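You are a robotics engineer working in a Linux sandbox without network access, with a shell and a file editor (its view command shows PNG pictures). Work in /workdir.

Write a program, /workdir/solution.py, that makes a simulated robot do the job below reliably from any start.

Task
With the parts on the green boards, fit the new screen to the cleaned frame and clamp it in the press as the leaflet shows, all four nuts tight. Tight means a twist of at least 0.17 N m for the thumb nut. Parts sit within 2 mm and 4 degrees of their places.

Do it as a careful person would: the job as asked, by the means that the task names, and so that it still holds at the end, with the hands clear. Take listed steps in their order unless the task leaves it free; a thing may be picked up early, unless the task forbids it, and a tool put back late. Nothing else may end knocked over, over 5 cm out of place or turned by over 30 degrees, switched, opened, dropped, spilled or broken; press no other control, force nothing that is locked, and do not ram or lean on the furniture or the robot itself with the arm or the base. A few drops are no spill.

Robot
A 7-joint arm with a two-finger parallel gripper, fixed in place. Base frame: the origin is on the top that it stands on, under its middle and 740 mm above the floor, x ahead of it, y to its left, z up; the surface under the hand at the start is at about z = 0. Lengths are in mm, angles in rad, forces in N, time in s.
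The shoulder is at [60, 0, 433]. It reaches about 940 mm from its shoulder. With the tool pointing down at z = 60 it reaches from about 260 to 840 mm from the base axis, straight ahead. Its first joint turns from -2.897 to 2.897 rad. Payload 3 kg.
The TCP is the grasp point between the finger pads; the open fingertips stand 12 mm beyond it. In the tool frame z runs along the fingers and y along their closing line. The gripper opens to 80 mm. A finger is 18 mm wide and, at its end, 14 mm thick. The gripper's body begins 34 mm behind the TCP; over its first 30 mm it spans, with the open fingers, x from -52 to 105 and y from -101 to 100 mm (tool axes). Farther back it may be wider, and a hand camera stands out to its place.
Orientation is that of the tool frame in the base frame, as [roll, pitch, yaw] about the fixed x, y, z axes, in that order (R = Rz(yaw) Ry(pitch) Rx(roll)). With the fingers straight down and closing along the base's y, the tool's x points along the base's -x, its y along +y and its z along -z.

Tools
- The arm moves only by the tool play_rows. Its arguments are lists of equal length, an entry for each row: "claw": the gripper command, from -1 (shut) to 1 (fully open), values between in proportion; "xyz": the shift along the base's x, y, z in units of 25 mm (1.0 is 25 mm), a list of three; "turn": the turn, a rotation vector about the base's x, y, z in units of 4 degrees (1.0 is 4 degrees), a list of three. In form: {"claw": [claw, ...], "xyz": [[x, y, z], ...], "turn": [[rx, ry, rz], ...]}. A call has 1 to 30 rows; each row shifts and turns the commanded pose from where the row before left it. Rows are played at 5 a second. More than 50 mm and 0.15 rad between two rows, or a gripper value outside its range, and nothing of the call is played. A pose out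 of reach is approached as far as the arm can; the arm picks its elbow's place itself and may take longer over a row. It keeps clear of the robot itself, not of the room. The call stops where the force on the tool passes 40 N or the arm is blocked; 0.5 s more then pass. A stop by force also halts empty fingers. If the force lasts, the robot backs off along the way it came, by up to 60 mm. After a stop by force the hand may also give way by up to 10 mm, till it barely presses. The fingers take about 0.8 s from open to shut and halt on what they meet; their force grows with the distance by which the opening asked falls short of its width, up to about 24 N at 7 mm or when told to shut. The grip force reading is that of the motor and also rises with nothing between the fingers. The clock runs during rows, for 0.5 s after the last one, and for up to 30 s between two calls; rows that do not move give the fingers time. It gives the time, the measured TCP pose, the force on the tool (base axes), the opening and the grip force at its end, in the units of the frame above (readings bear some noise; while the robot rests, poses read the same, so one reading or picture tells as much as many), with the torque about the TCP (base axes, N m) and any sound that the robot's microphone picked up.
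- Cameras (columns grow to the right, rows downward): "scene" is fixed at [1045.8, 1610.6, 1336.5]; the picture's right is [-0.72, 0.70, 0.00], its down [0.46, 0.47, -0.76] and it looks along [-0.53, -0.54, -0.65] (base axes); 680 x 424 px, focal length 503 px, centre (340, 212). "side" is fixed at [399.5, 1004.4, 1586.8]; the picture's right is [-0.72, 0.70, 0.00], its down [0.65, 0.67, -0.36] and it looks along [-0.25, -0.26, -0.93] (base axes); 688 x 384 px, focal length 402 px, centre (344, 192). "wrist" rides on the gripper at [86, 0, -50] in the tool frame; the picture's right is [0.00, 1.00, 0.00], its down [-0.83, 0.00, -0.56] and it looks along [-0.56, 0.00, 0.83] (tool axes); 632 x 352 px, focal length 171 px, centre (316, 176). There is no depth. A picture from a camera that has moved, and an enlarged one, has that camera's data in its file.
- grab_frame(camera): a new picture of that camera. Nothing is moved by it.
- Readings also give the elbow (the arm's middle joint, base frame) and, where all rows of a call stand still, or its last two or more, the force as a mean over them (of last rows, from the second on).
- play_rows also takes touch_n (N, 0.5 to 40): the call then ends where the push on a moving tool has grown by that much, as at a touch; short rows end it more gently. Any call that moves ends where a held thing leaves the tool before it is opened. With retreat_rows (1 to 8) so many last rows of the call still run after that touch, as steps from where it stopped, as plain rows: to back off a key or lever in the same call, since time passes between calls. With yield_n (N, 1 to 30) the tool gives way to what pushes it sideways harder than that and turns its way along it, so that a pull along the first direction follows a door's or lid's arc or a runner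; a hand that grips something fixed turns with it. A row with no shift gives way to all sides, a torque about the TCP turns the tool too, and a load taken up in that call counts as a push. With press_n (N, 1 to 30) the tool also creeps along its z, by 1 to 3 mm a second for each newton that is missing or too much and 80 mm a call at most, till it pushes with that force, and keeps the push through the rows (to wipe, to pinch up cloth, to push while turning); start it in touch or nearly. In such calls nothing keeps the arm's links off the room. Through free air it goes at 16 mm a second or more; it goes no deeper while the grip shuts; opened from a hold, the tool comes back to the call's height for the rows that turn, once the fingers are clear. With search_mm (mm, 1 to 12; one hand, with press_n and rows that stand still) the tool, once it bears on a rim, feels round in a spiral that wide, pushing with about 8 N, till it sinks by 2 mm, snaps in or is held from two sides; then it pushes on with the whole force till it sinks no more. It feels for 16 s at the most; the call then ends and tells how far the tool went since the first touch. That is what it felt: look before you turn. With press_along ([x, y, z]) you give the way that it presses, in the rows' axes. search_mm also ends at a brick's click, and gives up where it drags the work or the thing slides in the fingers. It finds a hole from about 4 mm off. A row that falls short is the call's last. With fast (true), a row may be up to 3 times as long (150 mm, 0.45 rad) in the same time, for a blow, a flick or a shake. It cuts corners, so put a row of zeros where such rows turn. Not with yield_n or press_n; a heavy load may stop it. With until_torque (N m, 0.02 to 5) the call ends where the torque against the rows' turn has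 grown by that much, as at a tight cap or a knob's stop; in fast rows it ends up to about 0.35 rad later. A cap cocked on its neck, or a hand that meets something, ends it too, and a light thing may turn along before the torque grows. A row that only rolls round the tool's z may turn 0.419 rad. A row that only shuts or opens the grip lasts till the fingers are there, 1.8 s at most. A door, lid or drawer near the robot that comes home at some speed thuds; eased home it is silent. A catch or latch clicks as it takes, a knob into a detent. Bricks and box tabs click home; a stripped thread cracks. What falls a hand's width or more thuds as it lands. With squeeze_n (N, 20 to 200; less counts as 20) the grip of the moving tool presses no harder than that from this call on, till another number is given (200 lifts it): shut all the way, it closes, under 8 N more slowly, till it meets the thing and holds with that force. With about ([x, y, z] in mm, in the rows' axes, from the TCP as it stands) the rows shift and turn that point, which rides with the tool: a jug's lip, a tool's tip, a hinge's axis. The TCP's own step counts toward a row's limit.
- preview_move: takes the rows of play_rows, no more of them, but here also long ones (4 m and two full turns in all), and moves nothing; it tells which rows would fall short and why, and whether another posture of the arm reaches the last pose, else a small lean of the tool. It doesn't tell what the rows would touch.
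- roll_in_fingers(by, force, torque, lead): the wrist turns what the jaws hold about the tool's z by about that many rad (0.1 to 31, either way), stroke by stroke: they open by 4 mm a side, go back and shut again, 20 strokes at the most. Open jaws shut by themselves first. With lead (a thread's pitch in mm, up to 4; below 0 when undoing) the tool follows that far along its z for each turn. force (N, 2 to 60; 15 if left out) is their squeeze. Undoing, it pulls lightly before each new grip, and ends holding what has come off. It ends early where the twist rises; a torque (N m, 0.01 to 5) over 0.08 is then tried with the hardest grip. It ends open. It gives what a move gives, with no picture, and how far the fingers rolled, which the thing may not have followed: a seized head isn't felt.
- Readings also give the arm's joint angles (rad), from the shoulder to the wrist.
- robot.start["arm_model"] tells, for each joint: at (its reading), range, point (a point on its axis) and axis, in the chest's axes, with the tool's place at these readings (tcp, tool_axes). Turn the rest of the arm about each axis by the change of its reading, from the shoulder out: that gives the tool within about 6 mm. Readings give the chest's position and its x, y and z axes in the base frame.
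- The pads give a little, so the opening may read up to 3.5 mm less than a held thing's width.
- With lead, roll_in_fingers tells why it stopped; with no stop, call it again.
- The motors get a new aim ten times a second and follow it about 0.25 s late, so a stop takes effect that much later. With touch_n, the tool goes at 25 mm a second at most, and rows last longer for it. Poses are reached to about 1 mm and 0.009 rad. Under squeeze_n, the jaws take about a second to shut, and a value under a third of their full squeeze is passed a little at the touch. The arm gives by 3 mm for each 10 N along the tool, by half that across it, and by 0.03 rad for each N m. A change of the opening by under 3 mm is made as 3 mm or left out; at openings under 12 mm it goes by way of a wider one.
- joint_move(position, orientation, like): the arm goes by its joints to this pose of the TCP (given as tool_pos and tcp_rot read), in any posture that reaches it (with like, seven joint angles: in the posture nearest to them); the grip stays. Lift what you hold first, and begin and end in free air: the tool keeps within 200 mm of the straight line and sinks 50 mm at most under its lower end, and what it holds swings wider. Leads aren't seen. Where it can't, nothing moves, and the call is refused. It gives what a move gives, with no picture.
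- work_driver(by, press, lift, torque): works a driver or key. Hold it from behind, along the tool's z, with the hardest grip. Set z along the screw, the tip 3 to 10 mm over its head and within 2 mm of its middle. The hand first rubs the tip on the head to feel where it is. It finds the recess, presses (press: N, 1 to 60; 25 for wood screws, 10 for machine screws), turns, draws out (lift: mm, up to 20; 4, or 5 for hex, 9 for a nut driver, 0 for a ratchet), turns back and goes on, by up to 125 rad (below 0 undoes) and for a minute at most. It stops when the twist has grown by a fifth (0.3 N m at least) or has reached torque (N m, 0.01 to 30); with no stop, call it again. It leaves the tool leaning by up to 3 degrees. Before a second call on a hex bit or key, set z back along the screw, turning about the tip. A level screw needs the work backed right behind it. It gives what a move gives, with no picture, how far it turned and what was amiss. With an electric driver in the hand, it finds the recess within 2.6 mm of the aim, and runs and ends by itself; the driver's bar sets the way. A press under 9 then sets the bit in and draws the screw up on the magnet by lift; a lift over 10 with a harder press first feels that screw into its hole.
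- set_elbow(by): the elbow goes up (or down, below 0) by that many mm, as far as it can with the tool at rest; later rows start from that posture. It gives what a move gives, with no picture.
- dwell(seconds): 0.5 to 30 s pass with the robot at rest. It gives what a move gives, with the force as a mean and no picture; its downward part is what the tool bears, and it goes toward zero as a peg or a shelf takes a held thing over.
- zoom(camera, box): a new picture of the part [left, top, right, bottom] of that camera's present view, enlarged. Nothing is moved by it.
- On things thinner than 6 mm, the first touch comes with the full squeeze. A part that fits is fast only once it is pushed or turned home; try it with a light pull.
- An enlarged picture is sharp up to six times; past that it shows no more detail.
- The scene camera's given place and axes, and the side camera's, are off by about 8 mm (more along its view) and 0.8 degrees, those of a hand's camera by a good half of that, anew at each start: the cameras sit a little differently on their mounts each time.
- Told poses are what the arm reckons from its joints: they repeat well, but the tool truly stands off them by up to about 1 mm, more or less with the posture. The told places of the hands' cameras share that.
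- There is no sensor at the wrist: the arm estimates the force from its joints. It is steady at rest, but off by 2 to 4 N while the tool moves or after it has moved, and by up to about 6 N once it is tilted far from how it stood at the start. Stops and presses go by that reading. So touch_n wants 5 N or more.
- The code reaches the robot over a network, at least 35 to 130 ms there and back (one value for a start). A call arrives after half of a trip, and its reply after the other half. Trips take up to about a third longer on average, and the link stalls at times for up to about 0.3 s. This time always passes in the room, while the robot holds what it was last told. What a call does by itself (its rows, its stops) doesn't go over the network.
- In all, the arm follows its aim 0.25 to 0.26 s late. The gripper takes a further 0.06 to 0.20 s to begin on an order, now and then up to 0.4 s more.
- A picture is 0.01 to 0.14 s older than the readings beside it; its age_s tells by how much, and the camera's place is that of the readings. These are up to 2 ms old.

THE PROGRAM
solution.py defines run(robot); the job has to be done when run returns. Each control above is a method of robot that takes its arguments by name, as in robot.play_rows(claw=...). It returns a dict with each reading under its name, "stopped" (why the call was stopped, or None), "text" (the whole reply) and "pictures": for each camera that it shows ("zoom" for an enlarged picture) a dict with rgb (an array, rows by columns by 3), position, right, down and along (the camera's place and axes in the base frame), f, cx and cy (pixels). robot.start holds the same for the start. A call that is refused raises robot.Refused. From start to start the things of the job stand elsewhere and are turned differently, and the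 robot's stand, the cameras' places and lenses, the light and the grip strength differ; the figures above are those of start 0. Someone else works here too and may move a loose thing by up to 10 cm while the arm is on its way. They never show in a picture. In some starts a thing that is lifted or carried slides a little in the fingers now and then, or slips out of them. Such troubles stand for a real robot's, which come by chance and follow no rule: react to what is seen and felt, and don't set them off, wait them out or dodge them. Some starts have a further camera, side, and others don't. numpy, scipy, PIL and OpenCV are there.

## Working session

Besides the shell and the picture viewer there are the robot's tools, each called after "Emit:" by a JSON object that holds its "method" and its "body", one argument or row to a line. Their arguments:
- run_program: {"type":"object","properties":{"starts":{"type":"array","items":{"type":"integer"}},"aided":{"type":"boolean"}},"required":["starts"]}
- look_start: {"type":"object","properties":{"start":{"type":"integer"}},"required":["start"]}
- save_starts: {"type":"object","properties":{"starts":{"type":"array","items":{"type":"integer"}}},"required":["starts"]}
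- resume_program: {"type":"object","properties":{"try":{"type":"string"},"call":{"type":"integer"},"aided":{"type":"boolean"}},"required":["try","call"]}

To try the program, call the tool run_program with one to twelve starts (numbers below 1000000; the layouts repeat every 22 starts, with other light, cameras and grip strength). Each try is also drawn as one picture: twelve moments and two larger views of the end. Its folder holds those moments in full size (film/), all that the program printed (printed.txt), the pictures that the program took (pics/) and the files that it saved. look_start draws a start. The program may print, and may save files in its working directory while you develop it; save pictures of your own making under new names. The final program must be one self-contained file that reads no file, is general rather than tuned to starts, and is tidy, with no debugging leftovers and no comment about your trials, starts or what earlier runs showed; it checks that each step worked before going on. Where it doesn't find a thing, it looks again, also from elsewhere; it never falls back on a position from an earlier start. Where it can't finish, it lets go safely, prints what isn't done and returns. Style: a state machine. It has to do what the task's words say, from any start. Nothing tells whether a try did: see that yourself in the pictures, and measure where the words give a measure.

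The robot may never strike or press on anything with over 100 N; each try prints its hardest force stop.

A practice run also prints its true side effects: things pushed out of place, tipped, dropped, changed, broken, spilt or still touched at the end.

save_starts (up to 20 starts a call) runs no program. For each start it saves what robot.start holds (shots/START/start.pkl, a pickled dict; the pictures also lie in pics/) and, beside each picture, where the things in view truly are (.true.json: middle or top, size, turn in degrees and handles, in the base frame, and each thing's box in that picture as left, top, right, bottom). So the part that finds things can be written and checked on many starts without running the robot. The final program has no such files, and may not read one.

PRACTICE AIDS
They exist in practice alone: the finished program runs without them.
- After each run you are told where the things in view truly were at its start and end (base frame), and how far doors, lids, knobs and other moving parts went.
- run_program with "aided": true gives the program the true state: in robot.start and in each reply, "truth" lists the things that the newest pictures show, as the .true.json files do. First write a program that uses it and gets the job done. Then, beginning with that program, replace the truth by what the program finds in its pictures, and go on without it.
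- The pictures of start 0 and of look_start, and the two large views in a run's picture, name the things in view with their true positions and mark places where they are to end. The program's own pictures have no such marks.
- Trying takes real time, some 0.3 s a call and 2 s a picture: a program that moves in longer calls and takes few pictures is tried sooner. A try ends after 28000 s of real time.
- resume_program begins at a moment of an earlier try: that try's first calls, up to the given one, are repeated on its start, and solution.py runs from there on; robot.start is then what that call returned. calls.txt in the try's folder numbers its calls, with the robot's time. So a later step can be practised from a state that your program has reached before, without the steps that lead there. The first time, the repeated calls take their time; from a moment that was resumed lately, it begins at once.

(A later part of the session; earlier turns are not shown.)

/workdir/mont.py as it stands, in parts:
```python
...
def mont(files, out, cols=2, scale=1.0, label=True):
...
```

```bash
cd /workdir && ls -la . src runs v | head -120 && cat pre.py && cat src/a_geometry.py src/b_models.py
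```

```text
.:
total 574156
drwxr-xr-x  8 agent agent      4096 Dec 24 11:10 .
drwxr-xr-x 22 root  root       4096 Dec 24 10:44 ..
-rw-r--r--  1 agent agent 293920827 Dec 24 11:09 cal.pkl
-rw-r--r--  1 agent agent 293931234 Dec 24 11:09 cal2.pkl
-rw-r--r--  1 agent agent      2919 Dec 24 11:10 cal3.pkl
-rw-r--r--  1 agent agent      2096 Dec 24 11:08 dev_cal.py
-rw-r--r--  1 agent agent       864 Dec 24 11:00 grid.py
-rw-r--r--  1 agent agent       830 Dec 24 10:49 mont.py
-rw-r--r--  1 agent agent       844 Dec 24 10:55 ortho.py
drwxr-xr-x  2 agent agent      4096 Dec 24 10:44 pics
-rw-r--r--  1 agent agent      2090 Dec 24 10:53 pre.py
drwxr-xr-x 28 agent agent      4096 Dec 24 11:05 runs
drwxr-xr-x 22 agent agent      4096 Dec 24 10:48 shots
-rw-r--r--  1 agent agent      3734 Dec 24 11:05 solution.py
drwxr-xr-x  2 agent agent      4096 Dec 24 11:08 src
drwxr-xr-x  3 agent agent      4096 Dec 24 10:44 start0
-rw-r--r--  1 agent agent      2914 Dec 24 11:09 t1.py
-rw-r--r--  1 agent agent      1810 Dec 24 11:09 t2.py
-rw-r--r--  1 agent agent      1212 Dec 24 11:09 t3.py
drwxr-xr-x  2 agent agent      4096 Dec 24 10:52 v

runs:
total 112
drwxr-xr-x 28 agent agent 4096 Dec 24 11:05 .
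drwxr-xr-x  8 agent agent 4096 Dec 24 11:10 ..
drwxr-xr-x  4 agent agent 4096 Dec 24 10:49 002_start0
drwxr-xr-x  4 agent agent 4096 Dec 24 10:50 003_start0
drwxr-xr-x  4 agent agent 4096 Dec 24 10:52 004_start0
drwxr-xr-x  4 agent agent 4096 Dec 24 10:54 005_start0
drwxr-xr-x  4 agent agent 4096 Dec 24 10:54 005_start1
drwxr-xr-x  4 agent agent 4096 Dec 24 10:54 005_start10
drwxr-xr-x  4 agent agent 4096 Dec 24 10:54 005_start11
drwxr-xr-x  4 agent agent 4096 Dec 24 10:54 005_start2
drwxr-xr-x  4 agent agent 4096 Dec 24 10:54 005_start3
drwxr-xr-x  4 agent agent 4096 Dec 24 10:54 005_start4
drwxr-xr-x  4 agent agent 4096 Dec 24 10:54 005_start5
drwxr-xr-x  4 agent agent 4096 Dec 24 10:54 005_start6
drwxr-xr-x  4 agent agent 4096 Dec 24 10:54 005_start7
drwxr-xr-x  4 agent agent 4096 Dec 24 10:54 005_start8
drwxr-xr-x  4 agent agent 4096 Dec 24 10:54 005_start9
drwxr-xr-x  4 agent agent 4096 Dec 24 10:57 006_start7
drwxr-xr-x  4 agent agent 4096 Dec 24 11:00 007_start7
drwxr-xr-x  4 agent agent 4096 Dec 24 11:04 008_start7
drwxr-xr-x  4 agent agent 4096 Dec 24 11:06 009_start12
drwxr-xr-x  4 agent agent 4096 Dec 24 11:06 009_start13
drwxr-xr-x  4 agent agent 4096 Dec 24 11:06 009_start14
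drwxr-xr-x  4 agent agent 4096 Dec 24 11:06 009_start15
drwxr-xr-x  4 agent agent 4096 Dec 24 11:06 009_start16
drwxr-xr-x  4 agent agent 4096 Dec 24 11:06 009_start17
drwxr-xr-x  4 agent agent 4096 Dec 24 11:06 009_start18
drwxr-xr-x  4 agent agent 4096 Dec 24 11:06 009_start19

src:
total 16
drwxr-xr-x 2 agent agent 4096 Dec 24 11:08 .
drwxr-xr-x 8 agent agent 4096 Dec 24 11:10 ..
-rw-r--r-- 1 agent agent 2259 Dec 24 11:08 a_geometry.py
-rw-r--r-- 1 agent agent 3321 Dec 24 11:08 b_models.py

v:
total 4204
drwxr-xr-x 2 agent agent    4096 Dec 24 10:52 .
drwxr-xr-x 8 agent agent    4096 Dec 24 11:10 ..
-rw-r--r-- 1 agent agent 2455274 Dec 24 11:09 a.png
-rw-r--r-- 1 agent agent 1835934 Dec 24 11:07 b.png
import numpy as np, pickle, time
from scipy.spatial.transform import Rotation as Rot
np.set_printoptions(precision=2, suppress=True, linewidth=160)
def RR(r): return Rot.from_euler('xyz', r['tcp_rot']).as_matrix()
def down(yaw, pitch=0):
    return Rot.from_euler('z', yaw, degrees=True).as_matrix() @ np.diag([-1.,1,-1]) @ Rot.from_euler('y',pitch,degrees=True).as_matrix()
class A:
    def __init__(s, robot):
        s.r=robot; s.last=robot.start; s.claw=1; s.log=[]; s.truth={}
        s.note(robot.start)
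    def note(s,r):
        for t in r.get('truth',{}) if isinstance(r.get('truth',[]),list) else r['truth']['things']:
            s.truth[(t['name'],tuple(t['centre']))]=t
    def T(s,name): return [t for t in s.truth.values() if name in t['name']]
    def go(s,p,R,v=35,**k):
        p0=np.array(s.last['tool_pos']); R0=RR(s.last)
        d=np.array(p)-p0; w=Rot.from_matrix(R@R0.T).as_rotvec()
        n=int(max(np.ceil(np.linalg.norm(d)/v),np.ceil(np.linalg.norm(w)/0.12),1))
        while n>0:
            m=min(n,30)
            s.last=s.r.play_rows(claw=[s.claw]*m, xyz=[list(d/n/25)]*m, turn=[list(np.degrees(w)/n/4)]*m,**k)
            d=d*(n-m)/n; w=w*(n-m)/n; n-=m
        if s.last['stopped']: print('STOP',s.last['stopped'])
        return s.last
    def pic(s,box=None):
        r=s.r.grab_frame(camera='wrist') if box is None else s.r.zoom(camera='wrist',box=box)
        s.note(r); p=list(r['pictures'].values())[0]
        s.log.append(dict(pic=p,pose={k:v for k,v in s.last.items() if k not in('pictures','truth')}))
        return p
    def cam(s):
        R=RR(s.last); Rc=R@np.array([[0,1,0],[-.827,0,-.5621],[-.5621,0,.827]]).T
        return np.array(s.last['tool_pos'])+R@np.array([85.4,0,-50.8]),Rc
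    def look(s,P,w):
        c,Rc=s.cam(); d=Rc.T@(np.array(P)-c); u=316+171.1*d[0]/d[2]; v=176+171.1*d[1]/d[2]; h=w*352/632
        u=np.clip(u,w/2,632-w/2); v=np.clip(v,h/2,352-h/2)
        return s.pic([float(u-w/2),float(v-h/2),float(u+w/2),float(v+h/2)])
    def save(s): pickle.dump(dict(log=s.log,truth=list(s.truth.values())),open('log.pkl','wb'))
import numpy as np
import cv2
from scipy import ndimage
from scipy.spatial import cKDTree
from scipy.spatial.transform import Rotation

# ----------------------------------------------------------------------------------------------
# Geometry. Poses are 4 x 4 matrices, lengths are in mm.
# ----------------------------------------------------------------------------------------------

X, Y, Z = np.eye(3)


def unit(v):
    v = np.asarray(v, float)
    return v / np.maximum(np.linalg.norm(v, axis=-1, keepdims=True), 1e-12)


def pose(position=(0, 0, 0), axes=np.eye(3)):
    result = np.eye(4)
    result[:3, :3], result[:3, 3] = axes, position
    return result


def shift(x=0.0, y=0.0, z=0.0):
    return pose((x, y, z))


def turn(axis, degrees):
    return pose(axes=Rotation.from_rotvec(unit(axis) * np.radians(degrees)).as_matrix())


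def nudge(step):
    """The pose made of a shift step[:3] and a rotation vector step[3:]."""
    return pose(step[:3], Rotation.from_rotvec(step[3:]).as_matrix())


def inverse(p):
    return pose(-p[:3, :3].T @ p[:3, 3], p[:3, :3].T)


def place(p, points):
    return np.asarray(points, float) @ p[:3, :3].T + p[:3, 3]


def difference(goal, now):
    """The shift and the rotation vector, in base axes, that take one pose to another."""
    rotation = Rotation.from_matrix(goal[:3, :3] @ now[:3, :3].T).as_rotvec()
    return np.r_[goal[:3, 3] - now[:3, 3], rotation]


def moved(p, step):
    """A pose shifted and turned about its own origin by a step in base axes."""
    return pose(p[:3, 3] + step[:3], Rotation.from_rotvec(step[3:]).as_matrix() @ p[:3, :3])


def angle(a, b):
    return np.degrees(np.arccos(np.clip(unit(a) @ unit(b), -1, 1)))


def heading(v):
    return np.degrees(np.arctan2(v[1], v[0]))


def wrap(degrees, period=360):
    return (degrees + period / 2) % period - period / 2


def upright(p):
    """The level pose nearest to a pose."""
    return pose(p[:3, 3]) @ turn(Z, heading(p[:3, 0]))


def tool_down(yaw, pitch=0.0):
    """Fingers down and the camera looking along yaw; pitch lifts the camera's side."""
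    return turn(Z, yaw) @ turn(Y, 180 + pitch)


def grid(xs, ys, z=0.0):
    gx, gy = np.meshgrid(xs, ys)
    return np.dstack([gx, gy, np.full(gx.shape, float(z))])


# ----------------------------------------------------------------------------------------------
# Edge models. A model is an array with a row for each sample of an edge.
# ----------------------------------------------------------------------------------------------

POINT, TANGENT, FACE_A, FACE_B, OUTWARD = (slice(i, i + 3) for i in range(0, 15, 3))
ROUNDED, CONTRAST = 15, 16


def rectangle(length, width, radius=0.0, centre=(0, 0)):
    """A counter-clockwise outline."""
    points = []
    for quarter, (sx, sy) in enumerate(((1, 1), (-1, 1), (-1, -1), (1, -1))):
        arc = np.radians(90 * quarter + (np.linspace(0, 90, 7) if radius else np.zeros(1)))
        corner = np.array([sx * (length / 2 - radius), sy * (width / 2 - radius)])
        points.append(corner + radius * np.c_[np.cos(arc), np.sin(arc)])
    return np.vstack(points) + centre


def circle(diameter, centre=(0, 0)):
    arc = np.radians(np.arange(0, 360, 7.5))
    return diameter / 2 * np.c_[np.cos(arc), np.sin(arc)] + centre


def edge_rows(points, tangents, face_a, face_b, outward, rounded=0, contrast=0):
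    rows = np.empty((len(points), 17))
    rows[:, POINT], rows[:, TANGENT], rows[:, OUTWARD] = points, tangents, outward
    rows[:, FACE_A], rows[:, FACE_B] = face_a, face_b
    rows[:, ROUNDED], rows[:, CONTRAST] = rounded, contrast
    return rows


def along(outline, z, step):
    """Evenly spaced points of an outline, with their tangents and outward normals."""
    outline = np.asarray(outline, float)
    sides = np.roll(outline, -1, 0) - outline
    ends = np.cumsum(np.linalg.norm(sides, axis=1))
    count = max(int(round(ends[-1] / step)), 12)
    at = (np.arange(count) + 0.5) * ends[-1] / count
    index = np.searchsorted(ends, at)
    tangents = np.c_[unit(sides)[index], np.zeros(count)]
    flat = (outline + sides)[index] - tangents[:, :2] * (ends[index] - at)[:, None]
    return np.c_[flat, np.full(count, z)], tangents, np.cross(tangents, Z)


def mark(outline, z, step, contrast=0, facing=Z):
    """An outline drawn on a face; contrast is 1 where it is brighter inside, -1 where darker."""
    points, tangents, outward = along(outline, z, step)
    return edge_rows(points, tangents, facing, facing, outward, 0, contrast)


def prism(outline, bottom, top, step, contrast=0):
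    """The edges of an upright convex prism. Edges of rounded sides show only in outline."""
    rows = []
    for z, facing in ((top, Z), (bottom, -Z)):
        points, tangents, outward = along(outline, z, step)
        rows.append(edge_rows(points, tangents, facing, outward, outward + facing, 0, contrast))
    sides = np.c_[unit(np.roll(outline, -1, 0) - outline), np.zeros(len(outline))]
    after = np.cross(sides, Z)
    before = np.roll(after, 1, 0)
    rounded = (after * before).sum(1) > 0.8
    count = int((top - bottom) / step)
    for z in bottom + (np.arange(count) + 0.5) * (top - bottom) / max(count, 1):
        points = np.c_[outline, np.full(len(outline), z)]
        rows.append(edge_rows(points, Z, before, after, before + after, rounded, contrast))
    return np.vstack(rows)


def placed(p, model):
    result = model.copy()
    result[:, POINT] = place(p, model[:, POINT])
    for part in (TANGENT, FACE_A, FACE_B, OUTWARD):
        result[:, part] = model[:, part] @ p[:3, :3].T
    return result
```

```bash
cd /workdir && cat dev_cal.py t1.py t3.py ortho.py grid.py mont.py; cat solution.py | tail -60
```

```text
exec(open('src/a_geometry.py').read()); exec(open('src/b_models.py').read())
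import pickle
from scipy.optimize import least_squares
np.set_printoptions(precision=2, suppress=True, linewidth=200)
def toolpose(r): return pose(r['tool_pos'],Rotation.from_euler('xyz',r['tcp_rot']).as_matrix())
def campose(p):
    return pose(p['position'],Rotation.from_matrix(np.c_[p['right'],p['down'],p['along']]).as_matrix())
def project(p,cam,P):
    d=place(inverse(cam),P); return d[...,:2]/d[...,2:]*p['f']+[p['cx']-.5,p['cy']-.5]
def measure(p,cam,M,r):
    to=cam[:3,3]-M[:,POINT]; a=(to*M[:,FACE_A]).sum(1)>0; b=(to*M[:,FACE_B]).sum(1)>0
    vis=np.where(M[:,ROUNDED]>0,a!=b,a|b)
    uv=project(p,cam,M[:,POINT]); t=unit(project(p,cam,M[:,POINT]+.01*M[:,TANGENT])-uv); n=np.c_[t[:,1],-t[:,0]]
    n*=np.sign(((project(p,cam,M[:,POINT]+.01*M[:,OUTWARD])-uv)*n).sum(1))[:,None]
    vis&=(uv[:,0]>5)&(uv[:,0]<626)&(uv[:,1]>5)&(uv[:,1]<346)
    idx=np.flatnonzero(vis); uv,n,t=uv[idx],n[idx],t[idx]
    if not len(idx): return idx,uv,n
    s=np.arange(-r-1,r+1.1,.5)
    if 'im' not in p: p['im']=cv2.GaussianBlur(p['rgb'].astype('f4'),(0,0),.7)
    prof=0
    for k in (-1,0,1):
        q=(uv[:,None]+s[None,:,None]*n[:,None]+k*t[:,None]).astype('f4')
        prof=prof+cv2.remap(p['im'],q[...,0],q[...,1],cv2.INTER_CUBIC,borderMode=cv2.BORDER_REPLICATE)/3
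    g=prof[:,:-2]-prof[:,2:]; c=M[idx,CONTRAST][:,None]
    g=np.where(c==0,np.linalg.norm(g,axis=2)/3**.5,c*g.mean(2)); s=s[1:-1]
    k=np.argmax(g[:,1:-1],1)+1; i=np.arange(len(k)); g0,g1,g2=g[i,k-1],g[i,k],g[i,k+1]
    ok=(g1>3)&(g1>=g0)&(g1>=g2)
    off=s[k]+.5*.5*(g0-g2)/np.minimum(g0-2*g1+g2,-1e-6)
    return idx[ok],(uv+off[:,None]*n)[ok],n[ok]
def draw(p,cam,M,scale=2):
    im=cv2.resize(p['rgb'],None,fx=scale,fy=scale,interpolation=cv2.INTER_CUBIC)
    to=cam[:3,3]-M[:,POINT]; a=(to*M[:,FACE_A]).sum(1)>0; b=(to*M[:,FACE_B]).sum(1)>0
    vis=np.where(M[:,ROUNDED]>0,a!=b,a|b)
    for u in project(p,cam,M[vis,POINT]):
        cv2.circle(im,tuple(int(round(x)) for x in ((u+.5)*scale-.5)*16),12,(255,0,0),-1,cv2.LINE_AA,4)
    return im
from dev_cal import *
from mont import mont
D=dict(L=186.,W=108.,hx=77.5,hy=15.,hd=5.4,sx=53.,sy=40.,sz=35.,sd=4.6,ax=13.,ay=45.,al=18.4,ah=7.3,aw=2.9,am=8.4,oz=-.3)
names=list(D)
def model(d):
    d=dict(zip(names,d)); parts=[]
    def m(o,z,n,c):
        o=np.array(o); per=np.linalg.norm(o-np.roll(o,1,0),axis=1).sum(); return mark(o,z,per/n,c)
    parts.append(m(rectangle(d['L'],d['W'],6),d['oz'],160,-1))
    for sx in(1,-1):
        for sy in (1,-1):
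            parts.append(m(circle(d['hd'],(sx*d['hx'],sy*d['hy'])),0,16,-1))
            parts.append(m(circle(d['sd'],(sx*d['sx'],sy*d['sy'])),d['sz'],16,0))
    a=np.array([[0,-d['aw']],[d['am'],-d['aw']],[d['am'],-d['ah']],[d['al'],0],[d['am'],d['ah']],[d['am'],d['aw']],[0,d['aw']]])+[d['ax'],d['ay']]
    parts.append(m(a,0,48,1))
    return np.vstack(parts)
S=[]
for i in (12,13,14,15,16,17,18,19):
    L=pickle.load(open(f'runs/009_start{i}/log.pkl','rb'))
    pad=[t for t in L['truth'] if 'pad' in t['name']][0]; yaw=round(pad['yaw']/45)*45
    f=np.array([np.cos(np.radians(yaw)),np.sin(np.radians(yaw)),0]); u=np.array([-f[1],f[0],0])
    c=np.array(pad['centre'])*[1,1,0]-f*88+u*180+[0,0,12]
    P=pose(c)@turn(Z,yaw+90); V=L['log'][:8]
    # coarse
    l=V[1]; p=l['pic']; g=place(P,grid(np.arange(-140,140,.5),np.arange(-85,85,.5))); uv=project(p,campose(p),g).astype('f4')
    o=cv2.remap(p['rgb'],uv[...,0],uv[...,1],1,borderMode=cv2.BORDER_REPLICATE).astype('f4').mean(2)
    T=np.ones((228,388),'f4'); T[6:-6,6:-6]=0
    gx=np.hypot(cv2.Sobel(o,-1,1,0),cv2.Sobel(o,-1,0,1)); gx=cv2.GaussianBlur(np.minimum(gx,80),(0,0),3)
    T=np.zeros((228,388),'f4'); cv2.rectangle(T,(6,5),(381,222),1,1)
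    T=np.ones((228,388),'f4'); T[6:-6,6:-6]=0; T[12:-12,12:-12]=.5; r=cv2.matchTemplate(o,T-T.mean(),cv2.TM_CCORR); y,x=np.unravel_index(r.argmax(),r.shape)
    P=P@shift((x+194)*.5-140,(y+114)*.5-85)
    S.append(dict(i=i,V=V,P=P,mount=np.eye(4),log=L['log']))
d=np.array(list(D.values()))
M=model(d); outline=np.arange(len(M))<160
for s in S:
    for r in (25,20,15,10,8,6,4,3,3):
        Mw=placed(s['P'],M if r<10 else M[outline]); obs=[measure(l['pic'],campose(l['pic'])@s['mount'],Mw,r) for l in s['V']]
        def res(x):
            P=s['P']@nudge(np.r_[x[:3],0,0,x[3]]); mo=s['mount']@nudge(x[4:])
            return np.concatenate([((project(l['pic'],campose(l['pic'])@mo,place(P,M[o[0],POINT]))-o[1])*o[2]).sum(1) for l,o in zip(s['V'],obs)])
        f=least_squares(res,np.zeros(10),loss='cauchy',f_scale=r/5,x_scale=[1,1,1,.01,1,1,1,.01,.01,.01]); x=f.x
        s['P']=s['P']@nudge(np.r_[x[:3],0,0,x[3]]); s['mount']=s['mount']@nudge(x[4:])
    print(s['i'],s['P'][:3,3],heading(s['P'][:3,0]),difference(s['mount'],np.eye(4))*[1,1,1,1e3,1e3,1e3],np.median(abs(f.fun)),len(f.fun))
pickle.dump((S,d),open('cal.pkl','wb'))
s=S[4]
mont([draw(l['pic'],campose(l['pic'])@s['mount'],placed(s['P'],M),1.5) for l in s['V'][1:5]],'v/a.png',2)
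exec(open('t1.py').read().split('S=[]')[0])
S,d=pickle.load(open('cal2.pkl','rb'))
M=model(d); out=[]
for s in S:
    V=s['V']+[l for l in s['log'] if l['tag']=='survey']
    mo=inverse(toolpose(V[0]['pose']))@s['P']@V[0]['C']; P=s['P']; sc=1; fs=1
    for r,free in ((10,0),(6,0),(4,0),(3,0),(2,0),(2,1)):
        Ms=M.copy(); Ms[:,POINT]*=sc
        pics=[dict(l['pic'],f=l['pic']['f']*fs) for l in V]
        obs=[measure(p,toolpose(l['pose'])@mo,placed(P,Ms),r) for l,p in zip(V,pics)]
        def res(x):
            return np.concatenate([((project(dict(p,f=p['f']*(1+x[13])),toolpose(l['pose'])@mo@nudge(x[6:12]),place(P@nudge(x[:6]),Ms[o[0],POINT]*(1+x[12])))-o[1])*o[2]).sum(1) for l,p,o in zip(V,pics,obs)]+[[x[13]*(0 if free else 1e6)]])
        f=least_squares(res,np.zeros(14),loss='soft_l1',f_scale=r/8,x_scale=[1,1,1,.01,.01,.01]*2+[.01,.01]); x=f.x
        P=P@nudge(x[:6]); mo=mo@nudge(x[6:12]); sc*=1+x[12]; fs*=1+x[13]
        if r==2: print(s['i'],'P',P[:3,3],round(heading(P[:3,0]),2),P[:2,2]*1e3,'mount',mo[:3,3],'scale',round(sc,4),'f',round(fs,4),np.median(abs(f.fun)).round(2),len(f.fun))
        if r==2 and not free: out.append((s['i'],P,mo,sc))
pickle.dump(out,open('cal3.pkl','wb'))
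import numpy as np, cv2, pickle
def proj(p,P):
    d=P-np.asarray(p['position']); z=d@np.asarray(p['along'])
    return np.stack([p['cx']+p['f']*(d@np.asarray(p['right']))/z-.5, p['cy']+p['f']*(d@np.asarray(p['down']))/z-.5],-1), z
def ortho(pics,c,ex,ey,xr,yr,res,z=0):
    xs=np.arange(xr[0],xr[1],res); ys=np.arange(yr[1],yr[0],-res)
    X,Y=np.meshgrid(xs,ys); P=c+X[...,None]*ex+Y[...,None]*ey; P[...,2]=z
    out=np.zeros(X.shape+(3,),np.uint8); best=np.full(X.shape,1e9)
    for p in pics:
        uv,zz=proj(p,P); h,w=p['rgb'].shape[:2]
        ok=(zz>0)&(uv[...,0]>0)&(uv[...,0]<w-1)&(uv[...,1]>0)&(uv[...,1]<h-1)
        d=np.linalg.norm(P-np.asarray(p['position']),axis=-1); ok&=d<best
        im=cv2.remap(p['rgb'],uv[...,0].astype('f4'),uv[...,1].astype('f4'),cv2.INTER_CUBIC)
        out[ok]=im[ok]; best[ok]=d[ok]
    return out
import numpy as np, cv2
from ortho import proj
def plane(p,o,ex,ey,xr,yr,res,step=None):
    xs=np.arange(xr[0],xr[1],res); ys=np.arange(yr[1],yr[0],-res)
    X,Y=np.meshgrid(xs,ys); P=np.asarray(o)+X[...,None]*np.asarray(ex)+Y[...,None]*np.asarray(ey)
    uv,z=proj(p,P)
    im=cv2.remap(p['rgb'],uv[...,0].astype('f4'),uv[...,1].astype('f4'),cv2.INTER_CUBIC)
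    if step:
        ov=im.copy()
        for x in np.arange(np.ceil(xr[0]/step)*step,xr[1],step):
            u=int(round((x-xr[0])/res)); cv2.line(ov,(u,0),(u,im.shape[0]),(255,0,255),1); cv2.putText(im,f'{x:g}',(u+2,10),0,.35,(255,0,0))
        for y in np.arange(np.ceil(yr[0]/step)*step,yr[1],step):
            v=int(round((yr[1]-y)/res)); cv2.line(ov,(0,v),(im.shape[1],v),(255,0,255),1); cv2.putText(im,f'{y:g}',(2,v-2),0,.35,(255,0,0))
        im=cv2.addWeighted(im,.75,ov,.25,0)
    return im
import sys
from PIL import Image, ImageDraw
def mont(files, out, cols=2, scale=1.0, label=True):
    ims=[Image.open(f).convert('RGB') if isinstance(f,str) else Image.fromarray(f) for f in files]
    if scale!=1: ims=[i.resize((int(i.width*scale),int(i.height*scale)),Image.LANCZOS) for i in ims]
    w=max(i.width for i in ims); h=max(i.height for i in ims)
    rows=(len(ims)+cols-1)//cols
    M=Image.new('RGB',(w*cols,h*rows))
    for k,i in enumerate(ims):
        if label:
            d=ImageDraw.Draw(i); t=files[k].split('/')[-1] if isinstance(files[k],str) else str(k)
            d.rectangle([0,0,6*len(t)+4,12],fill=(0,0,0)); d.text((2,0),t,fill=(255,255,0))
        M.paste(i,((k%cols)*w,(k//cols)*h))
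    M.save(out)
if __name__=='__main__':
    mont(sys.argv[4:], sys.argv[1], int(sys.argv[2]), float(sys.argv[3]))
def down(yaw, pitch=0):
    return Rot.from_euler('z', yaw, degrees=True).as_matrix() @ np.diag([-1.,1,-1]) @ Rot.from_euler('y',pitch,degrees=True).as_matrix()
class A:
    def __init__(s, robot):
        s.r=robot; s.last=robot.start; s.claw=1; s.log=[]; s.truth={}
        s.note(robot.start)
    def note(s,r):
        for t in r.get('truth',{}) if isinstance(r.get('truth',[]),list) else r['truth']['things']:
            s.truth[(t['name'],tuple(t['centre']))]=t
    def T(s,name): return [t for t in s.truth.values() if name in t['name']]
    def go(s,p,R,v=35,**k):
        p0=np.array(s.last['tool_pos']); R0=RR(s.last)
        d=np.array(p)-p0; w=Rot.from_matrix(R@R0.T).as_rotvec()
        n=int(max(np.ceil(np.linalg.norm(d)/v),np.ceil(np.linalg.norm(w)/0.12),1))
        while n>0:
            m=min(n,30)
            s.last=s.r.play_rows(claw=[s.claw]*m, xyz=[list(d/n/25)]*m, turn=[list(np.degrees(w)/n/4)]*m,**k)
            d=d*(n-m)/n; w=w*(n-m)/n; n-=m
        if s.last['stopped']: print('STOP',s.last['stopped'])
        return s.last
    def pic(s,box=None):
        r=s.r.grab_frame(camera='wrist') if box is None else s.r.zoom(camera='wrist',box=box)
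        s.note(r); p=list(r['pictures'].values())[0]
        s.log.append(dict(pic=p,pose={k:v for k,v in s.last.items() if k not in('pictures','truth')}))
        return p
    def cam(s):
        R=RR(s.last); Rc=R@np.array([[0,1,0],[-.827,0,-.5621],[-.5621,0,.827]]).T
        return np.array(s.last['tool_pos'])+R@np.array([85.4,0,-50.8]),Rc
    def look(s,P,w):
        c,Rc=s.cam(); d=Rc.T@(np.array(P)-c); u=316+171.1*d[0]/d[2]; v=176+171.1*d[1]/d[2]; h=w*352/632
        u=np.clip(u,w/2,632-w/2); v=np.clip(v,h/2,352-h/2)
        return s.pic([float(u-w/2),float(v-h/2),float(u+w/2),float(v+h/2)])
    def save(s): pickle.dump(dict(log=s.log,truth=list(s.truth.values())),open('log.pkl','wb'))
def view(a,P,yaw,pitch,dist,mm,tag):
    R=down(yaw,pitch); al=R@np.array([-.5621,0,.827])
    a.go(np.array(P)-al*dist-R@np.array([85.4,0,-50.8]),R)
    a.last=a.r.dwell(seconds=.5)
    a.look(P,max(105,171.1*mm/dist)); a.log[-1]['tag']=tag
def run(robot):
    a=A(robot)
    pad=a.T('pad')[0]; yaw=round(pad['yaw']/45)*45
    f=np.array([np.cos(np.radians(yaw)),np.sin(np.radians(yaw)),0]); u=np.array([-f[1],f[0],0])
    c=np.array(pad['centre'])*[1,1,0]-f*88+u*180+[0,0,12]
    a.go(np.array(a.last['tool_pos'])*[1,1,0]+[0,0,340],RR(a.last))
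    R=down(yaw+60,20); a.go(c+[0,0,300],R); a.last=a.r.joint_move(position=(c+[0,0,300]).tolist(),orientation=Rot.from_matrix(R).as_euler('xyz').tolist(),like=[np.arctan2(c[1],c[0]-60),0.3,0,2,0,.7,0])
    for y,p in ((90,15),(0,34),(0,0),(45,0),(90,0),(135,0),(180,0),(180,20)):
        view(a,c,yaw+y,p,200,330 if y in (0,180) else 400,'press')
    R=down(yaw+90,0); a.go(c-f*170-u*30+[0,0,120],R)
    for cl,box in ((1,[176,196,456,352]),(0,[216,220,416,331]),(-.8,[246,230,386,308])):
        a.claw=cl; a.last=robot.play_rows(claw=[cl],xyz=[[0,0,0]],turn=[[0,0,0]]); a.last=a.r.dwell(seconds=.5); a.pic(box); a.log[-1]['tag']='finger'
    a.claw=1
    # survey
    for j,Y in enumerate((170,0,-120)):
        for X in ((-290,-130,30,190) if j!=1 else (190,30,-130,-290)):
            R=down(yaw+90,25); P=c+u*X-f*Y; P[2]=390
            if np.hypot(P[0]-60,P[1])<250: P[:2]=[60,0]+(P[:2]-[60,0])*250/np.hypot(P[0]-60,P[1])
            a.go(P-R@np.array([85.4,0,-50.8]),R)
            if a.last['stopped']: print(X,Y)
            a.pic([160,45,472,219]); a.log[-1]['tag']='survey'
    a.save()
```

View /workdir/start0/pics/000_scene.png

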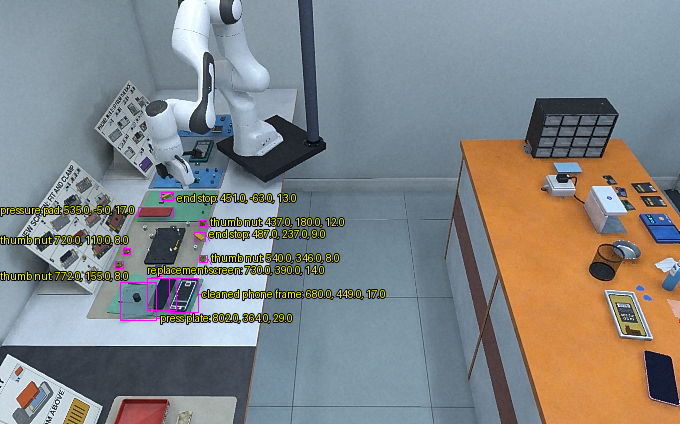

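View /workdir/start0/pics/000_wrist.png

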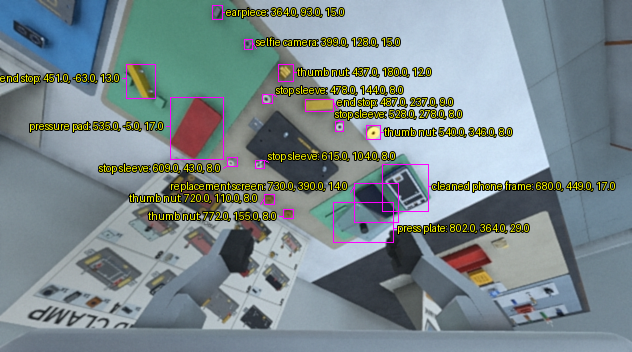

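```bash
cd /workdir && rm cal.pkl; ls runs/002_start0/pics runs/003_start0/pics runs/004_start0/pics runs/006_start7/pics | grep -v json | head -80; python3 -c "
import pickle
from mont import mont
L=pickle.load(open('runs/006_start7/log.pkl','rb'))
print(len(L['log']))
mont([l['pic']['rgb'] for l in L['log'][8:20]],'v/a.png',3)
mont([l['pic']['rgb'] for l in L['log'][20:]] or [L['log'][0]['pic']['rgb']],'v/b.png',3)
"
```

```text
runs/002_start0/pics:
000_scene.png
000_side.png
000_wrist.png
001_zoom.png
002_zoom.png
003_zoom.png
004_zoom.png
005_zoom.png
006_zoom.png
007_zoom.png

runs/003_start0/pics:
000_scene.png
000_side.png
000_wrist.png
002_wrist.png
003_zoom.png
004_zoom.png
005_zoom.png
006_zoom.png
007_zoom.png
008_zoom.png
009_zoom.png
010_zoom.png
011_zoom.png
014_wrist.png

runs/004_start0/pics:
000_scene.png
000_side.png
000_wrist.png
002_wrist.png
003_zoom.png
006_wrist.png
007_zoom.png
009_wrist.png
010_zoom.png
012_wrist.png
013_zoom.png
016_wrist.png
017_zoom.png
019_wrist.png
020_zoom.png
022_wrist.png
023_zoom.png
025_wrist.png
027_zoom.png
029_wrist.png
030_zoom.png
032_wrist.png
033_zoom.png
036_wrist.png
037_zoom.png
039_wrist.png
040_zoom.png

runs/006_start7/pics:
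000_scene.png
000_side.png
000_wrist.png
001_wrist.png
003_zoom.png
005_zoom.png
008_zoom.png
010_zoom.png
012_zoom.png
015_zoom.png
017_zoom.png
019_zoom.png
022_zoom.png
024_zoom.png
026_zoom.png
028_zoom.png
030_zoom.png
033_zoom.png
035_zoom.png
038_zoom.png
040_zoom.png
043_zoom.png
26
```

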